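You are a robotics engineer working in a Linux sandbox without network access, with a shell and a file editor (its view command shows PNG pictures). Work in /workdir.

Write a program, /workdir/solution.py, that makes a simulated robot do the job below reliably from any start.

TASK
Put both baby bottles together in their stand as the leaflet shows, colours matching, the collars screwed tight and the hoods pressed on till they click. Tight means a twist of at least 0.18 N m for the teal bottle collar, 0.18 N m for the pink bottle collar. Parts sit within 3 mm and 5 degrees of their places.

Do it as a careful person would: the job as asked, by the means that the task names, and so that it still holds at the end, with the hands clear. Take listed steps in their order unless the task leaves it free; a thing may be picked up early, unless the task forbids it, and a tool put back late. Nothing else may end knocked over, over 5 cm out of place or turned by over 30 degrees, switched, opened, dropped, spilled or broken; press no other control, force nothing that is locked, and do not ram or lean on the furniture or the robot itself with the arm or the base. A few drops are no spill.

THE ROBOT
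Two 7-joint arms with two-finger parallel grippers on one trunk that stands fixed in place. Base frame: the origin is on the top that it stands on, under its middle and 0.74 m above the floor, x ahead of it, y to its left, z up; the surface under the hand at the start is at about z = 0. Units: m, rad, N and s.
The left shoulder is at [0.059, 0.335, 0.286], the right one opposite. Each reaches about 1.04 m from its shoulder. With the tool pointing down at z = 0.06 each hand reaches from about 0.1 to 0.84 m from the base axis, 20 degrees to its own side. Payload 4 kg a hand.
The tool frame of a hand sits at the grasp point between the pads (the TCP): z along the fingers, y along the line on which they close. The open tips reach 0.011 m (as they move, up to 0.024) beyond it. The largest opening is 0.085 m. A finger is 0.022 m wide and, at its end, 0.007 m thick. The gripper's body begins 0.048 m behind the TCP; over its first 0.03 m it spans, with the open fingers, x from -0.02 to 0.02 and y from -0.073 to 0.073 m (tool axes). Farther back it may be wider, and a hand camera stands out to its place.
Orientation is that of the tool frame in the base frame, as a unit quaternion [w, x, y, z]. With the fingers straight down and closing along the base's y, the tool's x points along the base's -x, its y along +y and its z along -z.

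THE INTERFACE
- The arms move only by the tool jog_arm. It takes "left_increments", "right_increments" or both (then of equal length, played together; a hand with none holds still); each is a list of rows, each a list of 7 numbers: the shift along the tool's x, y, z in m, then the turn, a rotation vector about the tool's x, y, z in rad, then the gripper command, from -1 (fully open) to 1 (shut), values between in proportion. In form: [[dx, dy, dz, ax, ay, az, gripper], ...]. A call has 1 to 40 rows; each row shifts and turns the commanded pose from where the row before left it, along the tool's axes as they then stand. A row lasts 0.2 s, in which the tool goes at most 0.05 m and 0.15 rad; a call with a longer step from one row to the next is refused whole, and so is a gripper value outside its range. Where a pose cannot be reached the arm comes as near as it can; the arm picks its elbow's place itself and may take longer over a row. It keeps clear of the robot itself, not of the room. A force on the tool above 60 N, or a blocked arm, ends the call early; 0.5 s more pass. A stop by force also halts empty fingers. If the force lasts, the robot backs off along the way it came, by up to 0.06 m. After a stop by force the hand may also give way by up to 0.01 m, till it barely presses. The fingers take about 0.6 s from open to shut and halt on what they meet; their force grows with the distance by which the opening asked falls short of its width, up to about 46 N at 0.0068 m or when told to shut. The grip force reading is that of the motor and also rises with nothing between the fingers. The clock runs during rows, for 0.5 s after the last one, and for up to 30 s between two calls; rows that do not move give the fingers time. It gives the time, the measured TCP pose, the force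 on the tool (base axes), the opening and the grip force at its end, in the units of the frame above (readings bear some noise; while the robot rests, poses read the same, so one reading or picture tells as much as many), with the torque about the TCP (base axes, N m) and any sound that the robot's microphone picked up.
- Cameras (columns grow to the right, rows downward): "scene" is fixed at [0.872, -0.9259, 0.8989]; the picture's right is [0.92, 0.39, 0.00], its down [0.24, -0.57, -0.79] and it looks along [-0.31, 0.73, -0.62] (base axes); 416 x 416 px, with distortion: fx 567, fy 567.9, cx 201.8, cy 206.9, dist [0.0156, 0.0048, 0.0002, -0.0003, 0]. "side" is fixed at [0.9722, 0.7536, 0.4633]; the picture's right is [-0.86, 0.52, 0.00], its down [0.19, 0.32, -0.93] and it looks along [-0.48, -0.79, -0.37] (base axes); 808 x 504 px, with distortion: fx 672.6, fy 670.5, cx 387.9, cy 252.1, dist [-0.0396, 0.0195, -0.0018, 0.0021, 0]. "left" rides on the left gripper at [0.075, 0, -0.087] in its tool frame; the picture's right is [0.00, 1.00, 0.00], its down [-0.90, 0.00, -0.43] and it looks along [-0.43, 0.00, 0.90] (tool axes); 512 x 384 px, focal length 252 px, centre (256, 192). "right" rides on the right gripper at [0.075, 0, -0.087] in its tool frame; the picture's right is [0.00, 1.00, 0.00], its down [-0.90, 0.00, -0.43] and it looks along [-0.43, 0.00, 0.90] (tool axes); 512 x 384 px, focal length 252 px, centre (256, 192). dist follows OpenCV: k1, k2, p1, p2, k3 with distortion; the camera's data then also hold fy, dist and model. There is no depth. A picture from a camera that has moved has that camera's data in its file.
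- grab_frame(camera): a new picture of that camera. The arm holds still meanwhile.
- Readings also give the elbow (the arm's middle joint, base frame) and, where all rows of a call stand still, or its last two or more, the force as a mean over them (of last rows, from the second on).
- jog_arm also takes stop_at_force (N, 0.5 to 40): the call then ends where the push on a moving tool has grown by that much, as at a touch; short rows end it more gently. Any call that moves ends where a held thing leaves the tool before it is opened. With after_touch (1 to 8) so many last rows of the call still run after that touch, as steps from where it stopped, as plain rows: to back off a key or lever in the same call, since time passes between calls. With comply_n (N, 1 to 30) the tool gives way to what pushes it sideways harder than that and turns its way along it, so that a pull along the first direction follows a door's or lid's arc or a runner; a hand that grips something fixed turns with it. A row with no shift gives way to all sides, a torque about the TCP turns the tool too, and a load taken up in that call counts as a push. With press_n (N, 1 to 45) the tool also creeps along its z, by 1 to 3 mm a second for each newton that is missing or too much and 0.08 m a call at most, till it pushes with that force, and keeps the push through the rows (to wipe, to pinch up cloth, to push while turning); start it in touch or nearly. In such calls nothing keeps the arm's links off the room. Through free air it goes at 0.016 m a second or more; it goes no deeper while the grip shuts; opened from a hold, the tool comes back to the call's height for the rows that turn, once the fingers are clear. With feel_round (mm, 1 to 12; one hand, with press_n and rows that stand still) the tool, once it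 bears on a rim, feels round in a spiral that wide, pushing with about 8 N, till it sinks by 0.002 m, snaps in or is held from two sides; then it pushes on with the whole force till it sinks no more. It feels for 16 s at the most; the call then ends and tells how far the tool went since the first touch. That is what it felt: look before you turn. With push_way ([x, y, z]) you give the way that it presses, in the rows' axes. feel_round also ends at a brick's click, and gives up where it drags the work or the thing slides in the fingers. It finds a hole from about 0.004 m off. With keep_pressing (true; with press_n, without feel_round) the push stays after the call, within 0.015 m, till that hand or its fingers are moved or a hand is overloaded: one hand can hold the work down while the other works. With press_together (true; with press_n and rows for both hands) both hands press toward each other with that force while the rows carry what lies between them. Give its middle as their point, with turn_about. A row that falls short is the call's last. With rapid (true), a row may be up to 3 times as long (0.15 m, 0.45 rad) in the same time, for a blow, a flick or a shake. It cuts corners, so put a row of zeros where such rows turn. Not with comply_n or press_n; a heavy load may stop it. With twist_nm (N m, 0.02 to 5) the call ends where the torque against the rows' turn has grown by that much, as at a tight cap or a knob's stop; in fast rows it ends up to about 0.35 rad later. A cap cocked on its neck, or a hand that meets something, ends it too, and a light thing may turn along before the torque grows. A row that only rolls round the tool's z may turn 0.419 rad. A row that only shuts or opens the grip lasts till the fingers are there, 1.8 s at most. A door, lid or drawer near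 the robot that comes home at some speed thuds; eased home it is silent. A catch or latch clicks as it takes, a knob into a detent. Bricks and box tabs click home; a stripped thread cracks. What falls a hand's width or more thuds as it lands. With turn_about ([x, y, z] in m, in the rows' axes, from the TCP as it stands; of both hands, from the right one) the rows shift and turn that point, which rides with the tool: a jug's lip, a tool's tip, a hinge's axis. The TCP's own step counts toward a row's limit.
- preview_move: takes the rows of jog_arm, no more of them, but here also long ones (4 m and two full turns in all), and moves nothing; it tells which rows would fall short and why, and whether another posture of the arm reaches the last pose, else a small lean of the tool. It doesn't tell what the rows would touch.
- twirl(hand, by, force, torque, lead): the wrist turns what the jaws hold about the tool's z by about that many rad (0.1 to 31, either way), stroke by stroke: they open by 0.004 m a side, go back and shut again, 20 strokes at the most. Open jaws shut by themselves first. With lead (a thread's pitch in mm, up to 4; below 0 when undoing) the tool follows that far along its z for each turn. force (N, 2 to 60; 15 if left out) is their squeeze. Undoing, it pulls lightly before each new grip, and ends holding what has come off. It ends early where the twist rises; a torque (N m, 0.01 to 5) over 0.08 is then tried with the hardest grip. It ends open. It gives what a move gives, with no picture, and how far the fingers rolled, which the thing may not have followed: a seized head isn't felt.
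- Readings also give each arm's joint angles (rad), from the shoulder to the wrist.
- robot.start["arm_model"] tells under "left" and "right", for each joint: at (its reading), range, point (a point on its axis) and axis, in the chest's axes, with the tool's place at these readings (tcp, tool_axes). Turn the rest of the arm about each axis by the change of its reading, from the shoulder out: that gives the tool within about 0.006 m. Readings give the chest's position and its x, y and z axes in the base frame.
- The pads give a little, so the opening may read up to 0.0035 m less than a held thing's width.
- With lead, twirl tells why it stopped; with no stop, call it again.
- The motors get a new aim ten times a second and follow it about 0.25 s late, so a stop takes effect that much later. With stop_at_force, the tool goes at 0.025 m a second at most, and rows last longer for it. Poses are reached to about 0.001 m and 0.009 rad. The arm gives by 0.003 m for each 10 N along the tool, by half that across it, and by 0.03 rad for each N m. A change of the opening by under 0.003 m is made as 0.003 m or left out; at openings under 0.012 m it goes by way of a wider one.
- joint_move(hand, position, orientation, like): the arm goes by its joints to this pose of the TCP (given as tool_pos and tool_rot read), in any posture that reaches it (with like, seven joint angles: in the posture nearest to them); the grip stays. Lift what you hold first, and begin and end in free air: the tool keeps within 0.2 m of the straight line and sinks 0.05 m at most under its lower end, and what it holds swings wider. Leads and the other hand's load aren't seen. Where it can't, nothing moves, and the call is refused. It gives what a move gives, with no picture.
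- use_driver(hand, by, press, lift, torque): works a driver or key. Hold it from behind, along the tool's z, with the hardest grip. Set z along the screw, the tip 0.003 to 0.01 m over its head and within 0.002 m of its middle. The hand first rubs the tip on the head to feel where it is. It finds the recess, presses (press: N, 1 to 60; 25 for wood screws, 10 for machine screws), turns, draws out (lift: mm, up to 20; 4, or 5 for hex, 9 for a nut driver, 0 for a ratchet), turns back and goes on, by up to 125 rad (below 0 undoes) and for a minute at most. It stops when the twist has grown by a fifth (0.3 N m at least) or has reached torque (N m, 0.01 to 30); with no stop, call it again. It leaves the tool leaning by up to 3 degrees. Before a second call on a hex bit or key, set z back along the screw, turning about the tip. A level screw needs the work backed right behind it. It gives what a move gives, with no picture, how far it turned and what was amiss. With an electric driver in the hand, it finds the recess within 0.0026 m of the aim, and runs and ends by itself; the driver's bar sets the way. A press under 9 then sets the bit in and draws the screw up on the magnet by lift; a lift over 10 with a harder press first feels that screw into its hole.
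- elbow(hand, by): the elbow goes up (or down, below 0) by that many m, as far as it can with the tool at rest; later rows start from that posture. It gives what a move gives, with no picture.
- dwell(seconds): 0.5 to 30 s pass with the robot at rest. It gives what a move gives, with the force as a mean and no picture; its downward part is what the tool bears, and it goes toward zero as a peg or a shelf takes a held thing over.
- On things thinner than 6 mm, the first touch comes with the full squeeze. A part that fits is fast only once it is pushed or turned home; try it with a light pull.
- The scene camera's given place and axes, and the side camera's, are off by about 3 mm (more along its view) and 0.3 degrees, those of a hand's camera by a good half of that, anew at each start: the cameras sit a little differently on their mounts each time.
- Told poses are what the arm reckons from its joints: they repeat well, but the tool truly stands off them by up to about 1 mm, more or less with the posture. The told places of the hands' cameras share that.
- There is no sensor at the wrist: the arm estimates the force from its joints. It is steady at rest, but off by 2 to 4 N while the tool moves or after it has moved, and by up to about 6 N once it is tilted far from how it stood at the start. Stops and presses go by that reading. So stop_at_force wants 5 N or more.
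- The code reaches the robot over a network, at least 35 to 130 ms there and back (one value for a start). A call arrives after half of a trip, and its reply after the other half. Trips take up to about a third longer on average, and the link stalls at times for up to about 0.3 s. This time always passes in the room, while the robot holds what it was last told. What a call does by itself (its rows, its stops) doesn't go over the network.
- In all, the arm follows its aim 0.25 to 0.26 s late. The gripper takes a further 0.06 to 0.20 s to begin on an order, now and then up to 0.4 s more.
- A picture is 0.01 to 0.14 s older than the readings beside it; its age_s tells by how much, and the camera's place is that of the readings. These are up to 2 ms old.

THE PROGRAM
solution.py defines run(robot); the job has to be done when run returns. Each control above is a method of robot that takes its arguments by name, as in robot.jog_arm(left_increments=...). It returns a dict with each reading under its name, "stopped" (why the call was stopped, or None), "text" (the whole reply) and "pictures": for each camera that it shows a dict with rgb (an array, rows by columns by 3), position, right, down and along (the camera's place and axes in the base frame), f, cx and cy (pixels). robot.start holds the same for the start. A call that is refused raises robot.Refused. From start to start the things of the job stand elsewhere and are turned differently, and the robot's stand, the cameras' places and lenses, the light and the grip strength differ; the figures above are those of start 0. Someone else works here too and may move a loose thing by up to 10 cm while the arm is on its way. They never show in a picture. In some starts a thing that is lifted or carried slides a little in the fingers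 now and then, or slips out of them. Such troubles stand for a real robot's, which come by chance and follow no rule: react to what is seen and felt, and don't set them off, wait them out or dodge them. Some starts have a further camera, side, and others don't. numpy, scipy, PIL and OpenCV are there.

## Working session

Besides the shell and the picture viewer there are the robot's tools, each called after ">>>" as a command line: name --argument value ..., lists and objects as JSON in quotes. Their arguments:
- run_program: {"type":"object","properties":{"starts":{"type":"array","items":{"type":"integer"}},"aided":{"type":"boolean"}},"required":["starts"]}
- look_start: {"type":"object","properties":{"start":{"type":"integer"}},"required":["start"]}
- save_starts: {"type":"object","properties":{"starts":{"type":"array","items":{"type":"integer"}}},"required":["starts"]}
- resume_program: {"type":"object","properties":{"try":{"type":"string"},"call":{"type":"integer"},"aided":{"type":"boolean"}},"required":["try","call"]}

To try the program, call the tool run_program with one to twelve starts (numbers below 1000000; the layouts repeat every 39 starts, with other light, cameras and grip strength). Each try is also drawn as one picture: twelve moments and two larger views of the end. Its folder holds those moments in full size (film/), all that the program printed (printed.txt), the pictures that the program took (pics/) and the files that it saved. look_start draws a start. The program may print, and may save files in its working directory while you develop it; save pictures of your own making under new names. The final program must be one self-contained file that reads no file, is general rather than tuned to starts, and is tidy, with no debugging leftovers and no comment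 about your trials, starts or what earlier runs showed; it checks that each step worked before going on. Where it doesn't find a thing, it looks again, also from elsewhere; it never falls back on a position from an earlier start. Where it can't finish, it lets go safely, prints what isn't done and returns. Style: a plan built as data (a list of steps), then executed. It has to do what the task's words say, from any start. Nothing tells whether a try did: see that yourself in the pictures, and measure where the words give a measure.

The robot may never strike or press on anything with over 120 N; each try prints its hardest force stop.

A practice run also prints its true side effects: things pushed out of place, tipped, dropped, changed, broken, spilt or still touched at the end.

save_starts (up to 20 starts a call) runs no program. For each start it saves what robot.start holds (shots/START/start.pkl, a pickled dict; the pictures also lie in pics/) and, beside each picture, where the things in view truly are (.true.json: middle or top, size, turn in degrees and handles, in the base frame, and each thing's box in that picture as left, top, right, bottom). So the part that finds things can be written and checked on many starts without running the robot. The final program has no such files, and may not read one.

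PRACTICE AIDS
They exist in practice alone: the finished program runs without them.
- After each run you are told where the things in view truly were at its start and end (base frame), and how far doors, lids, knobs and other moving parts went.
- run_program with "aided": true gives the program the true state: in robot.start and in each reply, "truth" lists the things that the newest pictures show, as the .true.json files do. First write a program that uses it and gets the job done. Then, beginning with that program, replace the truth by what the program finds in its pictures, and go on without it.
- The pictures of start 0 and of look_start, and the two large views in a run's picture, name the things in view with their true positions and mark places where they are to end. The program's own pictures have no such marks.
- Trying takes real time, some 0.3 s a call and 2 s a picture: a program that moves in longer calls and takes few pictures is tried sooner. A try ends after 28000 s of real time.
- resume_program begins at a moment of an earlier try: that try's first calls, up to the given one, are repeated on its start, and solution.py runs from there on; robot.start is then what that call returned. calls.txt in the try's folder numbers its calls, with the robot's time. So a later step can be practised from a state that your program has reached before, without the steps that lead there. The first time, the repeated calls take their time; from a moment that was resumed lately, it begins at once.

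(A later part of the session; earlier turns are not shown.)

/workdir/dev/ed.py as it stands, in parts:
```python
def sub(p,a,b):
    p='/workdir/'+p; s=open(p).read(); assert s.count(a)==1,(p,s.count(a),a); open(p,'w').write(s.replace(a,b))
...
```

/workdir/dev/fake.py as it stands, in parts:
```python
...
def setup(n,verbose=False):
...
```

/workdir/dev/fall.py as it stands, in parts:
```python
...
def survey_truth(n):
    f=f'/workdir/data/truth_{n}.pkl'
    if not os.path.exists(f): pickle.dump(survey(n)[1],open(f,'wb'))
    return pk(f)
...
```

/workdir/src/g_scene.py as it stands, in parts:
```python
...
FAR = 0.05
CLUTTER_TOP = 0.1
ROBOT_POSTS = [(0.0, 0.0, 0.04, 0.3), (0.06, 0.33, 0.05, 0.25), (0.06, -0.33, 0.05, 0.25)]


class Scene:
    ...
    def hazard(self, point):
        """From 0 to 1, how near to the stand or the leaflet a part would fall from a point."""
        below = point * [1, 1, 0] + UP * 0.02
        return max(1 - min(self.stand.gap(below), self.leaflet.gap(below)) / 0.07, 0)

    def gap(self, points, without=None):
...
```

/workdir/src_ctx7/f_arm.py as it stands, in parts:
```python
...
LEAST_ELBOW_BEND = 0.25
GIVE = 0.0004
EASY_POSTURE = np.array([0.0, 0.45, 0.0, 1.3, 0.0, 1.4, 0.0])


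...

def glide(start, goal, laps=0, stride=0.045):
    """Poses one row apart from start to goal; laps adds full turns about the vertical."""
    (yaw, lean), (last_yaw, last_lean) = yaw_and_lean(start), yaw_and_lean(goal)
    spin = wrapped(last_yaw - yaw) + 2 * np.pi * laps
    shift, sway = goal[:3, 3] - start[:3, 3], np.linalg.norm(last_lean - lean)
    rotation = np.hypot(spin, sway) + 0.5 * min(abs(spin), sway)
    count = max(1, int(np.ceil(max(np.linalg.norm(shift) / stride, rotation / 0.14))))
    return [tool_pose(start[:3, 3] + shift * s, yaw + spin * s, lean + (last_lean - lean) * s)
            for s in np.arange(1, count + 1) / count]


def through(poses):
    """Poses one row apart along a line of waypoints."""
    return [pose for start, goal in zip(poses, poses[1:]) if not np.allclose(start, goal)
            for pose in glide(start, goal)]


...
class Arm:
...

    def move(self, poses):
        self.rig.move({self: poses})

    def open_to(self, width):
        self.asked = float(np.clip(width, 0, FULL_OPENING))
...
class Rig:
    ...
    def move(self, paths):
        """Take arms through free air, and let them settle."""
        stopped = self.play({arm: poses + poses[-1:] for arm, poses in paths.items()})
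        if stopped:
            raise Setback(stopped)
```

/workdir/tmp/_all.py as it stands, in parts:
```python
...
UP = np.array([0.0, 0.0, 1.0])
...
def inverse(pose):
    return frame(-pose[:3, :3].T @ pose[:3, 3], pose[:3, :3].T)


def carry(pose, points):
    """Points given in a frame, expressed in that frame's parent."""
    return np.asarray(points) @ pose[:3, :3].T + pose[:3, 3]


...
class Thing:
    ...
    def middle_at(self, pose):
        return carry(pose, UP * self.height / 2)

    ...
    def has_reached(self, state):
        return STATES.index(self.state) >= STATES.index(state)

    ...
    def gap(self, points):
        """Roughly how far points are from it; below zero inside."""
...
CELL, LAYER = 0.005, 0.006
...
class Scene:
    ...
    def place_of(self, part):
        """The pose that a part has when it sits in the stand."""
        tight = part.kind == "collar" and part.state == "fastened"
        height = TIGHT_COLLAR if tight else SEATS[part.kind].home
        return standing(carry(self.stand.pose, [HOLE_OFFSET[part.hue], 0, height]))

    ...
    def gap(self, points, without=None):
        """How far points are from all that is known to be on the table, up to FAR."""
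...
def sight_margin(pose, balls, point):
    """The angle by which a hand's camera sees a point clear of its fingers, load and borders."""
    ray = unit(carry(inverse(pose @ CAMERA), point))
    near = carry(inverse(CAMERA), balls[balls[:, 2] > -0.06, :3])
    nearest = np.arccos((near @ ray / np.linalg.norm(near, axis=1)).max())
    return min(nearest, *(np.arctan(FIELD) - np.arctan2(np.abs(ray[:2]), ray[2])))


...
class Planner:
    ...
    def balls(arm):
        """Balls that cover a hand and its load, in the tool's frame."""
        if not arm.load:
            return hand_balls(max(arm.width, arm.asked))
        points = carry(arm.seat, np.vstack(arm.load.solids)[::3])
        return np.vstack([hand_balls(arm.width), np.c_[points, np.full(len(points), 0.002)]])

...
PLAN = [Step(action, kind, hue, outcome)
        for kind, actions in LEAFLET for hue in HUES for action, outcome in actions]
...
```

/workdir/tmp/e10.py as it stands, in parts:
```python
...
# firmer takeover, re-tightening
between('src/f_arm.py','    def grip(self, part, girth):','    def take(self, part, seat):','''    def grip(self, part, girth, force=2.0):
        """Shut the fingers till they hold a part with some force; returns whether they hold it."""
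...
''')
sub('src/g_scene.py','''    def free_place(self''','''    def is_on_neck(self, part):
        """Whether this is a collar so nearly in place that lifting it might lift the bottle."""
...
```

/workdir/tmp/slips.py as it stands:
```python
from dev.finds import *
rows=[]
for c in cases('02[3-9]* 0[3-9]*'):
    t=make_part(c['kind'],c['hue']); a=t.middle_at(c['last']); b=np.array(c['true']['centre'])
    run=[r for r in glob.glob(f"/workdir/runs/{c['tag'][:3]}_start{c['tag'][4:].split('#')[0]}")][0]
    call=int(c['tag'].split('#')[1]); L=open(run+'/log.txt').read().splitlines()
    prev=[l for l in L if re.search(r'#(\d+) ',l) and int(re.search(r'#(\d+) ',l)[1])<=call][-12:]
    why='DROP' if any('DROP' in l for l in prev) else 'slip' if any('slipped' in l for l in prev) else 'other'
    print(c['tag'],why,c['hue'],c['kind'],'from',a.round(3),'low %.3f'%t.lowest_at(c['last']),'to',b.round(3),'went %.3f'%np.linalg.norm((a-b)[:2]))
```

```bash
cd /workdir && sed -i "s/^    t=make_part(c\['kind'\]/    if c['last'] is None: continue\n&/" tmp/slips.py && sed -i "s/^    run=\[r for r in glob.glob(f\"\(.*\)\")\]\[0\]/    run=f\"\1\"/" tmp/slips.py && cp tmp/slips.py dev/slips.py && python3 -m dev.slips 2>&1 | sort -k2,2 -k4,4 | cut -c1-160; head -5 dev/lab.py; which python3
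```

```text
024.1010#123 DROP teal bottle from [ 0.452 -0.069  0.149] low 0.100 to [ 0.48  -0.213  0.035] went 0.146
024.1010#32 DROP pink bottle from [0.58  0.059 0.163] low 0.114 to [0.586 0.125 0.034] went 0.067
024.1011#106 DROP teal bottle from [ 0.578 -0.196  0.164] low 0.114 to [ 0.509 -0.153  0.029] went 0.082
024.1011#47 DROP pink bottle from [0.411 0.05  0.163] low 0.114 to [0.36  0.129 0.026] went 0.094
024.1012#33 DROP pink bottle from [ 0.454 -0.168  0.164] low 0.115 to [ 0.343 -0.082  0.025] went 0.140
024.1012#94 DROP teal bottle from [ 0.422 -0.024  0.164] low 0.115 to [ 0.457 -0.192  0.025] went 0.172
024.1013#34 DROP pink bottle from [0.515 0.003 0.164] low 0.114 to [0.52  0.035 0.034] went 0.033
024.1013#93 DROP teal bottle from [ 0.465 -0.06   0.15 ] low 0.101 to [ 0.392 -0.192  0.026] went 0.150
025.1011#100 DROP teal bottle from [ 0.579 -0.197  0.164] low 0.115 to [ 0.424 -0.186  0.034] went 0.155
025.1011#32 DROP pink bottle from [0.496 0.122 0.164] low 0.114 to [0.328 0.053 0.026] went 0.181
025.1012#104 DROP teal bottle from [ 0.424 -0.023  0.164] low 0.115 to [ 0.412 -0.097  0.049] went 0.075
025.1012#32 DROP pink bottle from [ 0.436 -0.205  0.165] low 0.116 to [ 0.432 -0.138  0.026] went 0.067
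025.1013#34 DROP pink bottle from [0.515 0.003 0.164] low 0.115 to [0.441 0.056 0.058] went 0.091
025.1013#93 DROP teal bottle from [ 0.464 -0.059  0.148] low 0.099 to [ 0.397 -0.202  0.026] went 0.157
025.1014#32 DROP pink bottle from [0.472 0.18  0.165] low 0.115 to [0.464 0.242 0.058] went 0.063
025.1014#90 DROP teal bottle from [ 0.515 -0.102  0.164] low 0.115 to [0.317 0.01  0.026] went 0.228
024.1010#390 DROP pink collar from [0.564 0.097 0.171] low 0.161 to [0.544 0.155 0.02 ] went 0.061
024.1010#484 DROP teal collar from [ 0.489 -0.133  0.192] low 0.182 to [ 0.527 -0.189  0.02 ] went 0.068
024.1011#795 DROP pink collar from [0.497 0.12  0.203] low 0.192 to [0.513 0.2   0.02 ] went 0.082
024.1012#449 DROP pink collar from [ 0.43  -0.168  0.203] low 0.192 to [ 0.459 -0.162  0.011] went 0.030
025.1011#436 DROP pink collar from [ 0.43  -0.057  0.203] low 0.192 to [ 0.454 -0.053  0.21 ] went 0.024
025.1011#552 DROP teal collar from [ 0.573 -0.159  0.193] low 0.182 to [ 0.586 -0.202  0.02 ] went 0.045
025.1012#431 DROP pink collar from [0.559 0.044 0.195] low 0.184 to [0.627 0.142 0.02 ] went 0.119
025.1013#501 DROP pink collar from [ 0.547 -0.073  0.194] low 0.183 to [ 0.554 -0.028  0.011] went 0.045
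025.1013#609 DROP teal collar from [0.381 0.009 0.203] low 0.192 to [ 0.367 -0.016  0.011] went 0.029
025.1014#562 DROP pink collar from [0.488 0.212 0.184] low 0.173 to [0.52  0.291 0.02 ] went 0.085
025.1014#705 DROP teal collar from [ 0.524 -0.145  0.16 ] low 0.146 to [ 0.526 -0.155  0.015] went 0.011
024.1010#605 DROP pink hood from [0.589 0.128 0.19 ] low 0.165 to [0.594 0.046 0.028] went 0.082
024.1010#825 DROP teal hood from [ 0.455 -0.068  0.186] low 0.161 to [ 0.491 -0.242  0.037] went 0.178
024.1011#905 DROP pink hood from [0.525 0.147 0.202] low 0.177 to [0.595 0.179 0.034] went 0.077
024.1012#705 DROP pink hood from [0.601 0.121 0.158] low 0.128 to [0.641 0.36  0.028] went 0.242
025.1011#657 DROP pink hood from [0.554 0.167 0.186] low 0.161 to [0.617 0.357 0.025] went 0.200
025.1011#737 DROP teal hood from [ 0.58  -0.196  0.217] low 0.192 to [ 0.485 -0.232  0.034] went 0.101
025.1013#1123 DROP teal hood from [ 0.585 -0.368  0.17 ] low 0.142 to [ 0.512 -0.366  0.036] went 0.073
025.1013#716 DROP pink hood from [ 0.59  -0.011  0.207] low 0.182 to [ 0.854  0.089 -0.715] went 0.282
025.1014#805 DROP pink hood from [0.476 0.179 0.217] low 0.192 to [0.509 0.098 0.025] went 0.088
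025.1014#887 DROP teal hood from [ 0.564 -0.173  0.184] low 0.159 to [ 1.132 -0.56  -0.712] went 0.688
024.1010#290 DROP pink nipple from [0.579 0.058 0.186] low 0.165 to [0.608 0.088 0.021] went 0.041
024.1010#339 DROP teal nipple from [ 0.471 -0.175  0.187] low 0.166 to [ 0.491 -0.203  0.03 ] went 0.035
024.1011#285 DROP pink nipple from [0.516 0.013 0.155] low 0.134 to [0.404 0.03  0.012] went 0.113
024.1012#257 DROP pink nipple from [ 0.6   -0.088  0.154] low 0.132 to [ 0.633 -0.081  0.012] went 0.034
024.1012#331 DROP teal nipple from [0.508 0.049 0.156] low 0.135 to [0.468 0.033 0.021] went 0.043
024.1013#275 DROP pink nipple from [ 0.532 -0.146  0.155] low 0.134 to [ 0.561 -0.066  0.012] went 0.085
025.1011#293 DROP pink nipple from [0.514 0.012 0.155] low 0.134 to [0.458 0.091 0.012] went 0.096
025.1011#370 DROP teal nipple from [ 0.602 -0.015  0.156] low 0.135 to [ 0.602 -0.012  0.021] went 0.003
025.1012#291 DROP pink nipple from [ 0.601 -0.087  0.154] low 0.132 to [ 0.603 -0.221  0.012] went 0.134
025.1012#370 DROP teal nipple from [0.507 0.048 0.157] low 0.136 to [0.51  0.044 0.03 ] went 0.005
025.1013#322 DROP pink nipple from [ 0.534 -0.145  0.156] low 0.135 to [ 0.452 -0.311  0.021] went 0.185
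025.1013#431 DROP teal nipple from [0.446 0.048 0.186] low 0.165 to [ 0.425 -0.01   0.015] went 0.061
025.1014#310 DROP pink nipple from [0.418 0.084 0.157] low 0.136 to [0.521 0.169 0.012] went 0.133
024.1010#182 DROP pink vent from [0.58  0.059 0.159] low 0.118 to [ 0.703 -0.062  0.009] went 0.173
024.1010#231 DROP teal vent from [ 0.462 -0.215  0.159] low 0.119 to [ 0.462 -0.13   0.028] went 0.085
024.1011#166 DROP pink vent from [0.496 0.12  0.161] low 0.120 to [0.498 0.129 0.018] went 0.009
024.1011#225 DROP teal vent from [ 0.549 -0.22   0.159] low 0.119 to [ 0.544 -0.227  0.023] went 0.009
024.1012#144 DROP pink vent from [ 0.554 -0.014  0.159] low 0.118 to [0.588 0.003 0.019] went 0.038
024.1012#195 DROP teal vent from [ 0.429 -0.199  0.157] low 0.116 to [ 0.414 -0.275  0.018] went 0.078
024.1013#152 DROP pink vent from [0.522 0.049 0.16 ] low 0.119 to [0.462 0.09  0.023] went 0.073
024.1013#212 DROP teal vent from [ 0.444 -0.168  0.161] low 0.121 to [ 0.415 -0.121  0.014] went 0.055
025.1011#168 DROP pink vent from [0.497 0.122 0.159] low 0.119 to [0.5   0.12  0.018] went 0.004
025.1011#236 DROP teal vent from [ 0.551 -0.221  0.159] low 0.118 to [ 0.588 -0.157  0.019] went 0.074
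025.1012#162 DROP pink vent from [ 0.553 -0.013  0.159] low 0.118 to [0.562 0.022 0.019] went 0.036
025.1012#221 DROP teal vent from [ 0.428 -0.199  0.159] low 0.118 to [ 0.436 -0.073  0.014] went 0.127
025.1013#161 DROP pink vent from [0.523 0.049 0.158] low 0.118 to [0.513 0.093 0.032] went 0.045
025.1013#219 DROP teal vent from [ 0.444 -0.169  0.161] low 0.120 to [ 0.482 -0.238  0.014] went 0.079
025.1014#184 DROP pink vent from [0.403 0.278 0.157] low 0.117 to [0.355 0.345 0.063] went 0.082
025.1014#242 DROP teal vent from [ 0.504 -0.145  0.159] low 0.118 to [ 0.505 -0.072  0.034] went 0.073
023.1008#50 other teal bottle from [ 0.525 -0.315  0.058] low 0.009 to [ 0.579 -0.309  0.058] went 0.054
027.1017#28 other pink bottle from [0.411 0.271 0.058] low 0.009 to [0.462 0.3   0.058] went 0.059
029.1029#50 other teal bottle from [ 0.458 -0.212  0.058] low 0.009 to [ 0.512 -0.26   0.058] went 0.072
027.1021#178 other pink collar from [0.616 0.045 0.016] low -0.001 to [ 0.612 -0.049  0.011] went 0.094
028.1015#330 other pink collar from [0.563 0.3   0.018] low 0.000 to [0.571 0.321 0.017] went 0.023
024.1010#704 other pink hood from [0.576 0.184 0.2  ] low 0.163 to [0.587 0.13  0.036] went 0.055
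024.1010#736 other pink hood from [0.593 0.128 0.042] low 0.009 to [0.582 0.118 0.037] went 0.014
024.1012#816 other pink hood from [0.666 0.227 0.039] low 0.014 to [ 0.248 -1.42  -0.715] went 1.699
028.1015#603 other teal hood from [ 0.588 -0.376  0.034] low 0.009 to [ 0.571 -0.393  0.032] went 0.024
028.1027#845 other teal hood from [ 0.552 -0.485  0.034] low 0.009 to [ 0.563 -0.483  0.034] went 0.011
029.1028#367 other teal hood from [ 0.45  -0.161  0.032] low 0.000 to [ 0.488 -0.12   0.025] went 0.056
029.1035#369 other teal hood from [ 0.61  -0.383  0.032] low 0.000 to [ 0.531 -0.445  0.025] went 0.101
023.1008#291 other teal nipple from [ 0.412 -0.004  0.128] low 0.107 to [ 0.414 -0.002  0.128] went 0.003
025.1012#498 other pink nipple from [ 0.539 -0.17   0.128] low 0.107 to [ 0.538 -0.171  0.128] went 0.001
025.1012#648 other teal nipple from [ 0.526 -0.059  0.128] low 0.107 to [ 0.533 -0.146  0.131] went 0.087
025.1014#389 other teal nipple from [ 0.444 -0.157  0.027] low 0.000 to [0.521 0.169 0.012] went 0.335
026.1036#140 other pink nipple from [0.576 0.28  0.03 ] low 0.009 to [0.522 0.296 0.03 ] went 0.056
026.1046#141 other pink nipple from [0.617 0.227 0.03 ] low 0.009 to [0.665 0.246 0.03 ] went 0.052
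028.1015#195 other pink nipple from [ 0.48  -0.134  0.128] low 0.107 to [ 0.528 -0.087  0.128] went 0.067
028.1015#279 other teal nipple from [ 0.624 -0.426  0.028] low 0.000 to [ 0.629 -0.404  0.021] went 0.022
028.1027#197 other pink nipple from [ 0.385 -0.122  0.128] low 0.107 to [ 0.438 -0.067  0.128] went 0.076
028.1027#661 other teal nipple from [ 0.671 -0.424  0.03 ] low 0.009 to [ 0.438 -0.067  0.128] went 0.427
029.1033#149 other pink nipple from [0.635 0.186 0.03 ] low 0.009 to [0.552 0.224 0.03 ] went 0.091
025.1012#574 other pink vent from [ 0.541 -0.168  0.08 ] low 0.039 to [ 0.536 -0.156  0.083] went 0.013
025.1012#778 other teal vent from [ 0.526 -0.059  0.08 ] low 0.039 to [ 0.536 -0.156  0.083] went 0.097
023.1002#61 slip teal bottle from [ 0.568 -0.034  0.164] low 0.115 to [ 0.575 -0.001  0.026] went 0.033
025.1014#123 slip teal bottle from [ 0.37  -0.088  0.169] low 0.125 to [0.337 0.1   0.026] went 0.191
024.1010#507 slip teal collar from [ 0.445 -0.159  0.21 ] low 0.199 to [ 0.47  -0.16   0.017] went 0.025
024.1012#595 slip pink collar from [ 0.542 -0.169  0.139] low 0.129 to [ 0.543 -0.167  0.127] went 0.002
025.1014#673 slip teal collar from [ 0.528 -0.182  0.098] low 0.088 to [ 0.531 -0.171  0.018] went 0.011
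026.1018#245 slip pink collar from [0.557 0.036 0.098] low 0.088 to [0.567 0.022 0.017] went 0.017
027.1021#211 slip pink collar from [ 0.613 -0.129  0.144] low 0.133 to [ 0.613 -0.042  0.011] went 0.087
028.1015#362 slip pink collar from [0.546 0.021 0.202] low 0.191 to [0.556 0.064 0.011] went 0.044
029.1032#455 slip pink collar from [0.528 0.056 0.098] low 0.087 to [0.527 0.055 0.02 ] went 0.001
029.1034#264 slip teal collar from [ 0.485 -0.281  0.097] low 0.087 to [ 0.485 -0.281  0.02 ] went 0.000
026.1023#377 slip pink hood from [0.538 0.189 0.188] low 0.163 to [0.622 0.351 0.027] went 0.183
027.1020#359 slip teal hood from [ 0.557 -0.234  0.113] low 0.088 to [ 0.558 -0.234  0.034] went 0.001
027.1021#383 slip pink hood from [ 0.571 -0.064  0.183] low 0.158 to [ 0.446 -0.016  0.028] went 0.133
024.1012#371 slip teal nipple from [ 0.421 -0.179  0.201] low 0.173 to [0.326 0.028 0.012] went 0.228
025.1013#369 slip pink nipple from [ 0.58 -0.    0.2 ] low 0.172 to [ 0.648 -0.145  0.021] went 0.160
026.1023#154 slip pink nipple from [0.5   0.319 0.109] low 0.088 to [0.5   0.317 0.03 ] went 0.002
029.1032#383 slip pink nipple from [0.479 0.138 0.146] low 0.120 to [0.577 0.122 0.021] went 0.099
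029.1039#85 slip pink vent from [0.465 0.277 0.127] low 0.087 to [0.463 0.277 0.063] went 0.002
import sys,glob,time; sys.path.insert(0,'/workdir')
from mont import *
import types
_src='\n\n'.join(open(f).read() for f in sorted(glob.glob('/workdir/src/*.py')))
import os; _t=f'/workdir/tmp/_all{os.getpid()}.txt'; _f=open(_t,'w'); _f.write(_src); _f.close(); os.replace(_t,'/workdir/tmp/_all.py'); sys.path.insert(0,'/workdir/tmp')
/bin/python3
```

```bash
cd /workdir && cat src/e_search.py | sed -n 1,95p && cat dev/surv.py && cat dev/lab.py
```

```text
# ---------------------------------------------------------------- searching

CELL, LAYER = 0.005, 0.006
FREE = (0.01, 0.01, 0.004, 0.3, 0.3, 0.3)
AFLOAT = (0.01, 0.01, 0.01, 0.1, 0.1, 0.1)
RESTING = (0.01, 0.01, 0.0007, 0.1, 0.1, 0.1)
LEVEL = (0.01, 0.01, 0.0003, 0.002, 0.002, 0.2)
STEADY_TILTS = {"bottle": (0, 55, 90, 180), "vent": (0, 77), "nipple": (0, 112),
                "collar": (0, 90, 180), "hood": (0, 92, 180)}
PROPPED_TILTS = (35, 70, 110, 145)
ALL_WAYS = [UP, -UP] + [unit(spoke + rise * UP) for rise in (1, 0, -1) for spoke in SPOKES[::4]]


class Volume:
    """The space over the table, each cell with the colours that the views show there."""

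    def __init__(self, views, low=(0.0, -0.7), high=(1.0, 0.7), top=0.11):
        self.views, self.low, self.shares, self.forgetful = views, np.array(low), {}, False
        x, y = np.float32(np.mgrid[low[0]:high[0]:CELL, low[1]:high[1]:CELL])
        self.cells = np.array([np.dstack([x, y, np.full_like(x, z)])
                               for z in np.arange(0, top, LAYER)])
        self.seen = self.gather(view.open for view in views)

    def gather(self, images):
        """For every cell, the sum of what the images, one for each view, show there."""
        total = np.zeros(self.cells.shape[:3], np.float32)
        for view, image in zip(self.views, images):
            for layer, cells in zip(total, self.cells):
                layer += view.spread_out(image, cells[0, 0], CELL, layer.shape)
        return total

    def share(self, colour):
        if colour not in self.shares:
            votes = (likeness(view.remoteness(colour)) * view.open for view in self.views)
            self.shares[colour] = self.gather(votes) / (self.seen + 0.5)
        return self.shares[colour]

    def forget(self, thing):
        """Disregard what is seen in the cells that a thing takes up."""
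        for seen, cells in zip(self.seen, self.cells):
            seen[thing.gap(cells) < 0.008] = 1e3
        self.shares, self.forgetful = {}, True

    def mean_share(self, colour, points, layers):
        """For every cell of the lowest layers, the mean share of a colour at points set there."""
        share = self.share(colour)
        total = np.zeros((layers, *share.shape[1:]), np.float32)
        steps = np.round(points / [CELL, CELL, LAYER]).astype(int)
        steps = steps[steps[:, 2] < len(share)]
        _, rows, columns = total.shape
        for x, y, z in steps:
            block = share[max(z, 0):][:layers, max(x, 0):rows + x, max(y, 0):columns + y]
            total[:len(block), max(-x, 0):rows - x, max(-y, 0):columns - y] += block
        return total / max(len(steps), 1)


def probes(thing, pose):
    """By colour, points that should show it and points round about that should not."""
    groups = {}
    if thing.solids:
        levels = np.vstack([np.linspace(solid[0], solid[-1], 2 + int(np.ptp(solid[:, 1]) / 0.02))
                            for solid in thing.profile]) / MM
        groups[thing.colour] = [[circle(0.7 * r, z)[::6] for r, z in levels],
                                [circle(r + 14, z)[::6] for r, z in levels]]
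    for border in thing.borders:
        if border.hollow and (pose[:3, :3] @ border.facing[0])[2] < 0.5:
            continue
        inside, outside = groups.setdefault(border.colour, [[], []])
        inside.append((border.points - 0.003 * border.outward)[::2])
        outside.append((border.points + 0.014 * border.outward)[::2])
    for colour, sides in groups.items():
        sides = [carry(pose, np.vstack(points)) for points in sides]
        yield colour, *(points[thing.shown(pose, points)] for points in sides)


def resting_poses(thing, propped):
    """The ways in which a thing may rest, by itself or also propped, over the origin."""
    if not thing.solids:
        return [frame(rotation=turn(UP * yaw)) for yaw in np.radians(np.arange(0, 360, 4))]
    leans = [(tilt, spoke) for tilt in np.radians(STEADY_TILTS[thing.kind])
             for spoke in SPOKES[::2 if np.sin(tilt) > 0.1 else len(SPOKES)]]
    if propped:
        leans += [(tilt, spoke) for spoke in SPOKES[::4] for tilt in np.radians(PROPPED_TILTS)]
    axes = [np.sin(tilt) * spoke + np.cos(tilt) * UP for tilt, spoke in leans]
    poses = [standing(-axis * thing.height / 2, axis) for axis in axes]
    return [shifted(pose, UP * ((VENT_IN_HOLDER if thing.is_holstered(pose) else 0.005)
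                                - thing.lowest_at(pose))) for pose in poses]


def guesses(thing, volume, count, others, perches):
    """The likeliest poses of a thing by colour alone, no two of them alike."""
    found, free = [], perches.copy()
    cells = volume.cells[:len(free)]
    for other in others if thing.solids else ():
        sideways = np.linalg.norm(cells[..., :2] - other.middle[:2], axis=-1)
"""replay of the survey on stored views"""
from dev.lab import *
for s in map(int,sys.argv[1:]):
    V,T=survey(s); e=Eyes.__new__(Eyes); sc=e.scene=Scene(); e.mounts={k:np.zeros(6) for k in('left','right')}; e.balances={}
    it=iter([V,[]]); e.sweep=lambda st:next(it)
    try: e.survey()
    except Setback as x: print(s,x); continue
    bad=[]; sup=[]
    for t in [sc.stand,*sc.parts.values()]:
        if t.pose is None: bad.append(t.name+' none'); continue
        er,x=match(T,t,t.pose); dt=np.degrees(angle_between(t.pose[:3,2],UP))-x['tilt']
        sup.append((round(float(rest(t,t.pose,V,sc.located()).support),2),t.name))
        if np.abs(er).max()>4 or abs(dt)>10: bad.append(f'{t.name} {er.round(0)} {dt:.0f}')
    print(s,min(sup),*bad,flush=True)
import sys,glob,time; sys.path.insert(0,'/workdir')
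from mont import *
import types
_src='\n\n'.join(open(f).read() for f in sorted(glob.glob('/workdir/src/*.py')))
import os; _t=f'/workdir/tmp/_all{os.getpid()}.txt'; _f=open(_t,'w'); _f.write(_src); _f.close(); os.replace(_t,'/workdir/tmp/_all.py'); sys.path.insert(0,'/workdir/tmp')
from _all import *
np.set_printoptions(precision=3,suppress=True,linewidth=170)
def survey(s):
    d=pk(f'/workdir/data/survey_{s}.pkl')
    V=[View(v['pic'],v['side'],v['pose'],v['width']) for v in d['views']]
    for side in('left','right'):
        g=Balance([v for v in V if v.side==side])
        for v in V:
            if v.side==side: v.develop(g)
    T={}
    for v in d['views']:
        for t in v['truth']: T[(t['name'],round(t['centre'][1],2))]=t
    return V,list(T.values())
def draw(view,things,scale=1,span=0,poses=None):
    im=cv2.resize(np.ascontiguousarray(view.rgb[:,:,::-1]),None,fx=scale,fy=scale,interpolation=cv2.INTER_CUBIC)
    for i,t in enumerate(things):
        pose=t.pose if poses is None else poses[i]
        if pose is None or not in_view(view,t,pose): continue
        for tr in traces(t,pose,view):
            tr=tr.only((sample(view.open,tr.pixels)>.99)&t.shown(pose,tr.points)) if len(tr.points) else tr
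            if not len(tr.points): continue
            for p in tr.pixels: cv2.circle(im,tuple(np.int32((p+.5)*scale)),1 if scale>1 else 0,(0,0,255),-1)
            if span:
                o,c=find_edges(tr,view,span)
                for p,w in zip(tr.pixels+tr.normals*o[:,None],c):
                    if w>.3: cv2.circle(im,tuple(np.int32((p+.5)*scale)),1,(0,255,0),-1)
    return im
def crops(V,t,size=90,scale=3,span=3):
    out=[]
    for v in V:
        c=v.project(t.middle)
        if not in_view(v,t,t.pose): continue
        im=cv2.copyMakeBorder(draw(v,[t],scale,span),*[400*scale]*4,0)
        x,y=np.int32((c+400-size/2)*scale); cr=im[y:y+size*scale,x:x+size*scale]
        if cr.shape[:2]==(size*scale,)*2: out.append(cr)
    return out
def match(T,t,pose):
    c=t.middle_at(pose); hue=t.name.split()[0]
    key={'stand':'stand','leaflet':'leaflet','bottle':hue+' baby bottle','vent':'vent','nipple':'nipple','collar':hue+' bottle collar','hood':hue+' bottle hood'}[t.kind]
    c2=[x for x in T if key in x['name']]
    if not c2: return np.full(3,999.),{'tilt':-1}
    x=min(c2,key=lambda x:np.linalg.norm(np.array(x['centre'])[:2]-c[:2]))
    e=(c-x['centre'])*1000
    if not t.solids: e[2]=np.degrees(wrapped(np.arctan2(pose[1,0],pose[0,0])-np.radians(x['yaw']-90*(t.kind=='leaflet'))))
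    return e,x
def load_run(path):
    d=pk(f'/workdir/runs/{path}/views.pkl'); B={}
    for k,(w,g) in d['balances'].items():
        b=Balance.__new__(Balance); b.wood,b.gains=w,g; B[k]=b
    def view(r):
        v=View({**r['pic'],'rgb':cv2.imdecode(r['pic']['png'],1)},r['side'],r['pose'],r['width']).remount(d['mounts'][r['side']]).develop(B[r['side']])
        v.tool=r['pose']; return v
    return d['views'],view
def all_surveys():
    out={s:None for s in range(39)}
    for p in sorted(glob.glob('/workdir/runs/*/views.pkl')):
        run=p.split('/')[-2]; s=int(run.split('start')[1])
        if s>=39 and s not in out: out[s]=run
    return out
_survey=survey
def survey(s):
    if s<39: return _survey(s)
    f=f'/workdir/data/survey_{s}.pkl'
    if not os.path.exists(f):
        R=pk(f'/workdir/runs/{all_surveys()[s]}/views.pkl')['views'][:10]
        pickle.dump(dict(views=[dict(pic={**r['pic'],'rgb':cv2.imdecode(r['pic']['png'],1)},side=r['side'],pose=r['pose'],width=r['width'],truth=r['truth']) for r in R]),open(f,'wb'))
    return _survey(s)
import pickle
```

```bash
cd /workdir && cat dev/fake.py && cat dev/two.sh && cat dev/fall.py && nproc && free -m
```

```text
"""kinematic fake robot: planner check over all layouts"""
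from dev.lab import *
import _all as A, tools, pickle, os, traceback
FOUND=pk('/workdir/data/found.pkl')
class Fake:
    Refused=RuntimeError
    def __init__(s,n):
        s.start=tools.start(n); s.r={k:v for k,v in s.start.items() if k not in('pictures','arm_model')}; s.t=0; s.w=None
        chest=frame(s.start['chest position'],np.array(s.start['chest axes']).T)
        s.ch={k:Chain(s.start['arm_model'][k],chest) for k in('left','right')}
        s.q={k:np.array(s.start[k+'_joint angles']) for k in s.ch}; s.sync(); s.start={**s.start,**s.r}
    def sync(s):
        for k in s.ch:
            T=s.ch[k].forward(s.q[k])[0]; x,y,z,w=Rotation.from_matrix(T[:3,:3]).as_quat()
            s.r[k+'_tool_pos']=T[:3,3]; s.r[k+'_tool_rot']=[w,x,y,z]; s.r[k+'_joint angles']=s.q[k]
        s.r['stopped']=None; s.r['text']='snap'; s.r['time_s']=s.t
        return dict(s.r)
    def jog_arm(s,**k):
        for side in s.ch:
            rows=k.get(side+'_increments')
            if not rows: continue
            T=s.ch[side].forward(s.q[side])[0]
            for r in rows:
                assert np.linalg.norm(r[:3])<=.0501 and (np.linalg.norm(r[3:6])<=.1501 or (np.linalg.norm(r[3:5])<1e-3 and abs(r[5])<.419)),r
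                T=T@frame(r[:3],turn(r[3:6])); q=s.q[side]
                for _ in range(20):
                    tool,points,axes=s.ch[side].forward(q)
                    e=np.r_[T[:3,3]-tool[:3,3],turn_vector(T[:3,:3]@tool[:3,:3].T)]
                    if np.abs(e).max()<1e-4: break
                    J=np.vstack([np.cross(axes,tool[:3,3]-points).T,axes.T])
                    q=np.clip(q+J.T@np.linalg.solve(J@J.T+1e-4*np.eye(6),e),*s.ch[side].limits.T)
                s.q[side]=q
            w=(1-rows[-1][6])/2*.085; gf=0
            for p in s.w.scene.parts.values():
                if p.pose is not None and p.gap(carry(T,np.array([[0,0,z] for z in(0,.01,.02)]))).min()<0 and w<s.girth and s.gripping==side:
                    w,gf=s.girth,10
            if s.r[side+'_grasp_force']>5 and w<s.r[side+'_grip_width']: w,gf=s.r[side+'_grip_width'],10
            s.r[side+'_grip_width']=w; s.r[side+'_grasp_force']=gf
        s.t+=.2*len(rows or k['left_increments'])+.5
        return s.sync()
    def joint_move(s,hand,position,orientation,like):
        ch=s.ch[hand]; T=ch.forward(s.q[hand])[0]; q=np.array(like)
        for _ in range(60):
            tool,points,axes=ch.forward(q); J=np.vstack([np.cross(axes,tool[:3,3]-points).T,axes.T])
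            e=np.r_[T[:3,3]-tool[:3,3],turn_vector(T[:3,:3]@tool[:3,:3].T)]; P=np.linalg.pinv(J)
            q=q+.5*P@e+(np.eye(7)-P@J)@(like-q)*.2
        s.q[hand]=wrapped(q); return s.sync()
    def elbow(s,hand,by):
        ch=s.ch[hand]; q=s.q[hand]; T=ch.forward(q)[0]
        for _ in range(60):
            tool,points,axes=ch.forward(q); J=np.vstack([np.cross(axes,tool[:3,3]-points).T,axes.T])
            e=np.r_[T[:3,3]-tool[:3,3],turn_vector(T[:3,:3]@tool[:3,:3].T)]
            g=np.r_[np.cross(axes[:3],points[3]-points[:3])[:,2],np.zeros(4)]; P=np.linalg.pinv(J)
            q=q+P@e+(np.eye(7)-P@J)@g*.5
        s.q[hand]=q; return s.sync()
def clutter(n,scene):
    f=f'/workdir/data/clutter_{n}.pkl'
    if os.path.exists(f): scene.clutter=pk(f); return
    V,_=survey(n); scene.map_clutter(V); pickle.dump(scene.clutter,open(f,'wb'))
def setup(n,verbose=False):
    r=Fake(n); w=Worker(r); r.w=w; sc=w.scene; e=w.eyes
    e.look=lambda arm:None
    class NoView:
        camera=np.eye(4)
        def hide(s,*a): pass
    e.photograph=lambda arm:NoView()
    def ml(arm,views): w.notes.append('NOWATCH '+arm.load.name) if len(views)<2 else None
    e.measure_load=ml; w.notes=[]
    r.gripping=None; r.girth=0
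    for a in w.rig.arms:
        def grip(part,girth,force=2,a=a):
            r.gripping,r.girth=a.side,girth; x=Arm.grip(a,part,girth); r.gripping=None; return x
        a.grip=grip
    e.confirm=lambda t,v:None
    e.sight_stack=lambda h,v:np.zeros(3)
    def seated(part,views): part.state='seated'; return True
    e.is_seated=seated
    e.sweep(SURVEYS[0])
    for t in [sc.leaflet,sc.stand,*sc.parts.values()]:
        if t.name in FOUND[n]['poses']: sc.put(t,FOUND[n]['poses'][t.name])
    sc.sort_twins(); clutter(n,sc)
    return r,w
def trial(n,verbose=False):
    t0=time.time(); r,w=setup(n); notes=w.notes; stuck=set()
    g=w.planner.grasp
    def grasp(p,a,*x,**k):
        m=g(p,a,*x,**k)
        if not m: return m
        y,l=yaw_and_lean(m.pose); sl=np.degrees(angle_between(-m.pose[:3,2],p.pose[:3,2]))
        if len(a)==1 and (sl>20 or verbose): notes.append(f'{p.name[0]}{p.kind}:{m.arm.side[0]} sl{sl:.0f} ln{np.degrees(np.linalg.norm(l)):.0f} op{(m.opening-m.hold.girth)*1e3:.0f}')
        return m
    w.planner.grasp=grasp
    th=w.planner.threshold
    def thr(arm,pose,top):
        p=th(arm,pose,top); hz=w.scene.hazard(arm.load.middle_at(p[-1]@arm.seat)); m=sight_margin(p[-1],w.planner.balls(arm),top)
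        if hz>.5 or m<.18: notes.append(f'{arm.load.kind} hz{hz:.1f} m{m:.2f}')
        return p
    w.planner.threshold=thr
    h=w.hand_over
    def ho(a):
        p=a.load; b=h(a); notes.append(f'HANDOVER sl{np.degrees(np.arccos(-b.seat[2,2])):.0f} hz{w.scene.hazard(p.middle):.1f} ln{np.degrees(np.arccos(-a.pose[2,2])):.0f}/{np.degrees(np.arccos(-b.pose[2,2])):.0f}'); return b
    w.hand_over=ho
    for step in PLAN:
        part=w.scene.parts[step.kind,step.hue]
        if step.hue in stuck or (part.has_reached(step.outcome)): continue
        if part.pose is None: part.pose,part.state=w.scene.place_of(part),'seated'; continue
        try:
            if step.action=='screw_tight':
                arm,foot=w.stack_top(part); w.hover_over(arm,foot+UP*.037,.06); part.state='fastened'
            else: getattr(w,step.action)(part)
        except Setback as x:
            notes.append(f'**{step}: {x}'); stuck.add(step.hue)
            for a in w.rig.arms: a.load=None
            w.recover()
    print(n,'t%.0f cpu%.0f'%(r.t,time.time()-t0),'; '.join(notes),flush=True)
if __name__=='__main__':
    for n in (map(int,sys.argv[1:]) if sys.argv[1:] else range(39)):
        try: trial(n)
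        except Exception: print(n,traceback.format_exc()[-700:])
#!/bin/bash
# two.sh module starts... : run on 2 CPUs
m=$1; shift; a=(); b=(); i=0
for s in "$@"; do if (( i++ % 2 )); then b+=($s); else a+=($s); fi; done
export OMP_NUM_THREADS=1 OPENBLAS_NUM_THREADS=1
timeout 560 python3 -m $m ${a[@]} > tmp/fa.txt 2>&1 & timeout 560 python3 -m $m ${b[@]} > tmp/fb.txt 2>&1; wait
cat tmp/fa.txt tmp/fb.txt | cut -c1-400 | head -${N:-60}
"""random landings: can the planner take the part?"""
from dev.fake import *
def landing(n,seed,kind=None):
    rng=np.random.default_rng(seed*100+n); r,w=setup(n); sc=w.scene
    order=[(k,h) for k in PROFILES for h in HUES]; i=int(rng.integers(10)) if kind is None else order.index((kind,HUES[rng.integers(2)]))
    for key in order[:i]:
        p=sc.parts[key]; p.state='fastened' if key[0]=='collar' else 'seated'; p.pose=sc.place_of(p)
    t=sc.parts[order[i]]
    if t.pose is None: return None
    a,b=t.middle,sc.place_of(t)[:3,3]; w.origins[t]=t.pose
    boards=[x for x in survey_truth(n) if 'board' in x['name']]
    for _ in range(200):
        c=a+(b-a)*rng.uniform(0,.8)+rng.normal(0,.04,3); c[2]=0
        tl=np.radians(rng.choice({'bottle':[90],'vent':[77],'nipple':[112],'collar':[0,180,180,90],'hood':[0,92,92,180]}[t.kind])); az=rng.uniform(0,6.3)
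        ax=np.array([np.sin(tl)*np.cos(az),np.sin(tl)*np.sin(az),np.cos(tl)]); pose=standing(c-ax*t.height/2,ax)
        on=any((np.abs((turn(-UP*np.radians(x['yaw']))@(c-x['centre']))[:2])<np.array(x['size'][:2])/2).all() for x in boards)
        pose=shifted(pose,UP*(.009*on-t.lowest_at(pose))); pts=np.vstack(t.solids)[::2]
        room=lambda p:sc.gap(carry(p,pts)*[1,1,0]+np.maximum(carry(p,pts)[:,2:],.002)*UP,t).min()
        ok=[p for p in [pose]+[shifted(pose,s*d) for d in np.arange(.004,.05,.004) for s in SPOKES[::3]] if room(p)>.001][:1] if room(pose)<.001 else [pose]
        if ok and sc.clutter_gap(t.middle_at(ok[0])[None])[0]>.03 and c[0]<.72: break
    sc.put(t,ok[0]); return r,w,t
_ST={}
def survey_truth(n):
    f=f'/workdir/data/truth_{n}.pkl'
    if not os.path.exists(f): pickle.dump(survey(n)[1],open(f,'wb'))
    return pk(f)
if __name__=='__main__':
    for n in map(int,sys.argv[1:]):
        out=[]
        for kind in os.environ.get('K',' '.join(PROFILES)).split():
            L=landing(n,int(os.environ.get('SEED',0))*7+list(PROFILES).index(kind),kind)
            if not L: continue
            r,w,t=L; t0=time.time()
            arms=w.rig.arms_for(t.middle); w.engage(arms[0]); m=w.planner.grasp(t,arms); res='ok' if m else 'NO'
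            if m and m.hold.girth<.01: res='tube'
            for k in range(3*(not m)):
                try: m,end=w.planner.nudge(t,arms[0]); d=(end[:3,3]-m.pose[:3,3]); w.scene.put(t,shifted(t.pose,unit(d)*(np.linalg.norm(d)-.008))); res+='>'
                except Setback: res+='stuck'; break
                if w.planner.grasp(t,arms): res+='freed'; break
            out.append(f'{kind}:{res}'+('(%.0fs)'%(time.time()-t0) if time.time()-t0>20 else ''))
        print(n,*out,flush=True)
2
               total        used        free      shared  buff/cache   available
Mem:            3984         376        2412          13        1442        3608
Swap:              0           0           0
```

```bash
cd /workdir && cat > dev/maps.py <<'E'
from dev.fall import *
ims=[]
for n in map(int,sys.argv[1:]):
    low,d=pk(f'/workdir/data/clutter_{n}.pkl'); im=cv2.applyColorMap(np.uint8(np.clip(d/.25,0,1)*255),cv2.COLORMAP_VIRIDIS); im[d==0]=0
    for x in survey_truth(n):
        c=(np.array(x['centre'][:2])-low)/CELL; s=np.array(x['size'][:2])/CELL
        box=cv2.boxPoints(((c[1],c[0]),(s[1],s[0]),-x['yaw'])); cv2.polylines(im,[np.int32(box)],True,(255,255,255) if 'table' not in x['name'] else (0,0,255),1)
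    im=np.ascontiguousarray(im[::-1,::-1]); cv2.putText(im,str(n),(5,15),0,.5,(0,255,255)); ims.append(im)
cv2.imwrite('tmp/maps.png',np.vstack([np.hstack(ims[i:i+4]) for i in range(0,len(ims),4)]))
print(sorted({x['name'] for x in survey_truth(n)}))
E
python3 -m dev.maps 0 1 2 4 5 6 7 9 11 12 31 32 20 25 30 35
```

```text
Traceback (most recent call last):
  File "/workdir/dev/maps.py", line 6, in <module>
    c=(np.array(x['centre'][:2])-low)/CELL; s=np.array(x['size'][:2])/CELL
                                                       ~^^^^^^^^
KeyError: 'size'
```

View /workdir/tmp/maps.png

```text
The path /workdir/tmp/maps.png does not exist. Please provide a valid path.
```

```bash
cd /workdir && sed -i "s/^    for x in survey_truth(n):/    for x in [x for x in survey_truth(n) if 'size' in x]:/" dev/maps.py && python3 -m dev.maps 0 1 2 4 5 6 7 9 11 12 31 32 20 25 30 35
```

```text
['baby bottle leaflet', 'bottle nipple', 'bottle stand', 'bottle vent', 'left bottle parts board', 'orange t-shirt', 'pink baby bottle', 'pink bottle collar', 'pink bottle hood', 'right bottle parts board', 'small laundry bin', 'teal baby bottle', 'teal bottle collar', 'teal bottle hood']
```

View /workdir/tmp/maps.png

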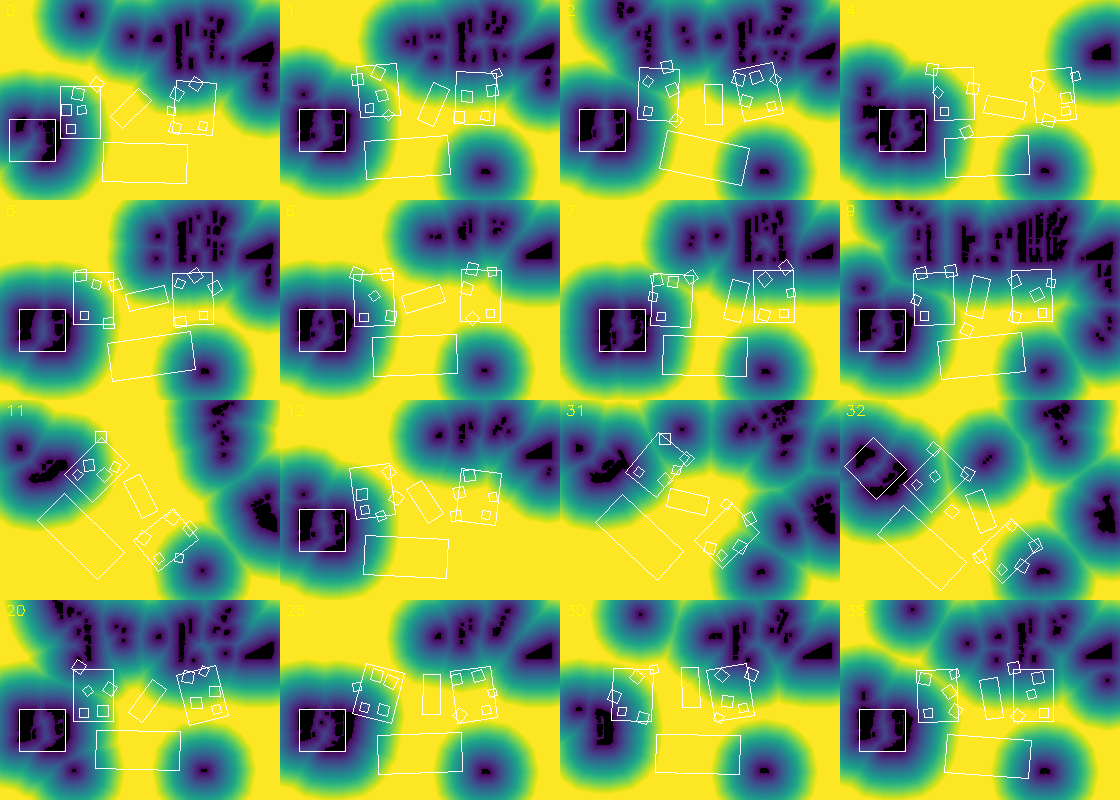

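```bash
cd /workdir && cp -r src src_ctx8
cat > dev/spots.py <<'E'
from dev.fake import *
out=[]
for n in map(int,sys.argv[1:]):
    r,w=setup(n); sc=w.scene; P=w.planner; th=P.threshold; row=[]
    def thr(arm,pose,top):
        p=th(arm,pose,top); m=arm.load.middle_at(p[-1]@arm.seat); b=m*[1,1,0]+UP*.02
        mids=np.array([arm.load.middle_at(q@arm.seat) for q in p])
        under=np.mean(sc.gap(mids*[1,1,0]+UP*.02)<arm.load.radius)
        row.append((carry(inverse(sc.leaflet.pose),m)[0],float(sc.stand.gap(b)),float(sc.leaflet.gap(b)),sight_margin(p[-1],P.balls(arm),top),under,len(p))); return p
    P.threshold=thr
    for step in PLAN:
        part=sc.parts[step.kind,step.hue]
        if part.has_reached(step.outcome): continue
        if part.pose is None: part.pose,part.state=sc.place_of(part),'seated'; continue
        if step.action in('screw_tight','press_on'): part.state='fastened'; continue
        try: getattr(w,step.action)(part)
        except Setback as x: print(n,step,x); break
    row=np.array(row); print(n,'ahead mean %.3f max %.3f | stand gap mean %.3f min %.3f | leaflet min %.3f | margin min %.2f | under %.2f rows %.0f'%(row[:,0].mean(),row[:,0].max(),row[:,1].mean(),row[:,1].min(),row[:,2].min(),row[:,3].min(),row[:,4].mean(),row[:,5].mean()),w.notes,flush=True)
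E
echo OLD; dev/two.sh dev.spots 0 1 2 4 5 11 31 35
```

```text
OLD
0 ahead mean 0.314 max 0.367 | stand gap mean 0.060 min 0.054 | leaflet min 0.169 | margin min 0.22 | under 0.15 rows 7 []
2 ahead mean 0.288 max 0.323 | stand gap mean 0.064 min 0.064 | leaflet min 0.117 | margin min 0.21 | under 0.10 rows 6 []
5 ahead mean 0.307 max 0.396 | stand gap mean 0.064 min 0.061 | leaflet min 0.168 | margin min 0.22 | under 0.09 rows 6 []
31 ahead mean 0.231 max 0.336 | stand gap mean 0.050 min 0.022 | leaflet min 0.068 | margin min 0.22 | under 0.20 rows 10 []
1 ahead mean 0.271 max 0.367 | stand gap mean 0.059 min 0.048 | leaflet min 0.082 | margin min 0.23 | under 0.11 rows 7 []
4 ahead mean 0.239 max 0.311 | stand gap mean 0.063 min 0.056 | leaflet min 0.072 | margin min 0.15 | under 0.12 rows 8 []
11 ahead mean 0.306 max 0.476 | stand gap mean 0.054 min 0.037 | leaflet min 0.137 | margin min 0.21 | under 0.10 rows 8 []
35 ahead mean 0.312 max 0.355 | stand gap mean 0.062 min 0.059 | leaflet min 0.151 | margin min 0.21 | under 0.10 rows 6 []
```

```bash
cd /workdir && python3 - <<'E'
import sys; sys.path.insert(0,'dev')
from ed import sub
sub('src/g_scene.py','''        """From 0 to 1, how near to the stand or the leaflet a part would fall from a point."""
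        below = point * [1, 1, 0] + UP * 0.02
        return max(1 - min(self.stand.gap(below), self.leaflet.gap(below)) / 0.07, 0)
''','''        """A cost for a fall from a point: by the stand or the leaflet, or towards the edge."""
        below = point * [1, 1, 0] + UP * 0.02
        cramped = 1 - min(self.stand.gap(below), self.leaflet.gap(below)) / 0.07
        forward = (carry(inverse(self.leaflet.pose), point)[0] - MID_TABLE) / 0.15
        return max(cramped, 0) + max(forward, 0)
''')
sub('src/g_scene.py','CLUTTER_TOP = 0.1\n','CLUTTER_TOP = 0.1\nMID_TABLE = 0.26  # ahead of the leaflet, which stands at the back and faces the front edge\n')
sub('src/f_arm.py','GIVE = 0.0004\n','GIVE = 0.0004\nSTRIDE, CARRYING_STRIDE = 0.045, 0.023\n')
sub('src/f_arm.py','def glide(start, goal, laps=0, stride=0.045):','def glide(start, goal, laps=0, stride=STRIDE):')
sub('src/f_arm.py','def through(poses):','def through(poses, stride=STRIDE):')
sub('src/f_arm.py','for pose in glide(start, goal)]','for pose in glide(start, goal, stride=stride)]')
sub('src/f_arm.py','''    def move(self, poses):
        self.rig.move({self: poses})
''','''    def move(self, poses):
        """Go through free air; a load is carried gently, so that it isn't flung if it slips."""
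        self.rig.move({self: through([self.pose] + poses, CARRYING_STRIDE) if self.load else poses})
''')
E
echo NEW; dev/two.sh dev.spots 0 1 2 4 5 11 31 35
```

```text
NEW
0 ahead mean 0.261 max 0.331 | stand gap mean 0.047 min 0.016 | leaflet min 0.105 | margin min 0.19 | under 0.13 rows 7 []
2 ahead mean 0.285 max 0.323 | stand gap mean 0.062 min 0.040 | leaflet min 0.117 | margin min 0.21 | under 0.10 rows 6 []
5 ahead mean 0.263 max 0.282 | stand gap mean 0.061 min 0.057 | leaflet min 0.078 | margin min 0.22 | under 0.13 rows 6 []
31 ahead mean 0.216 max 0.261 | stand gap mean 0.053 min 0.027 | leaflet min 0.068 | margin min 0.22 | under 0.26 rows 11 []
1 ahead mean 0.268 max 0.332 | stand gap mean 0.059 min 0.048 | leaflet min 0.082 | margin min 0.23 | under 0.11 rows 7 []
4 ahead mean 0.232 max 0.275 | stand gap mean 0.063 min 0.056 | leaflet min 0.072 | margin min 0.15 | under 0.12 rows 8 []
11 ahead mean 0.263 max 0.273 | stand gap mean 0.053 min 0.037 | leaflet min 0.137 | margin min 0.21 | under 0.18 rows 9 []
35 ahead mean 0.289 max 0.323 | stand gap mean 0.053 min 0.041 | leaflet min 0.118 | margin min 0.20 | under 0.07 rows 6 []
```

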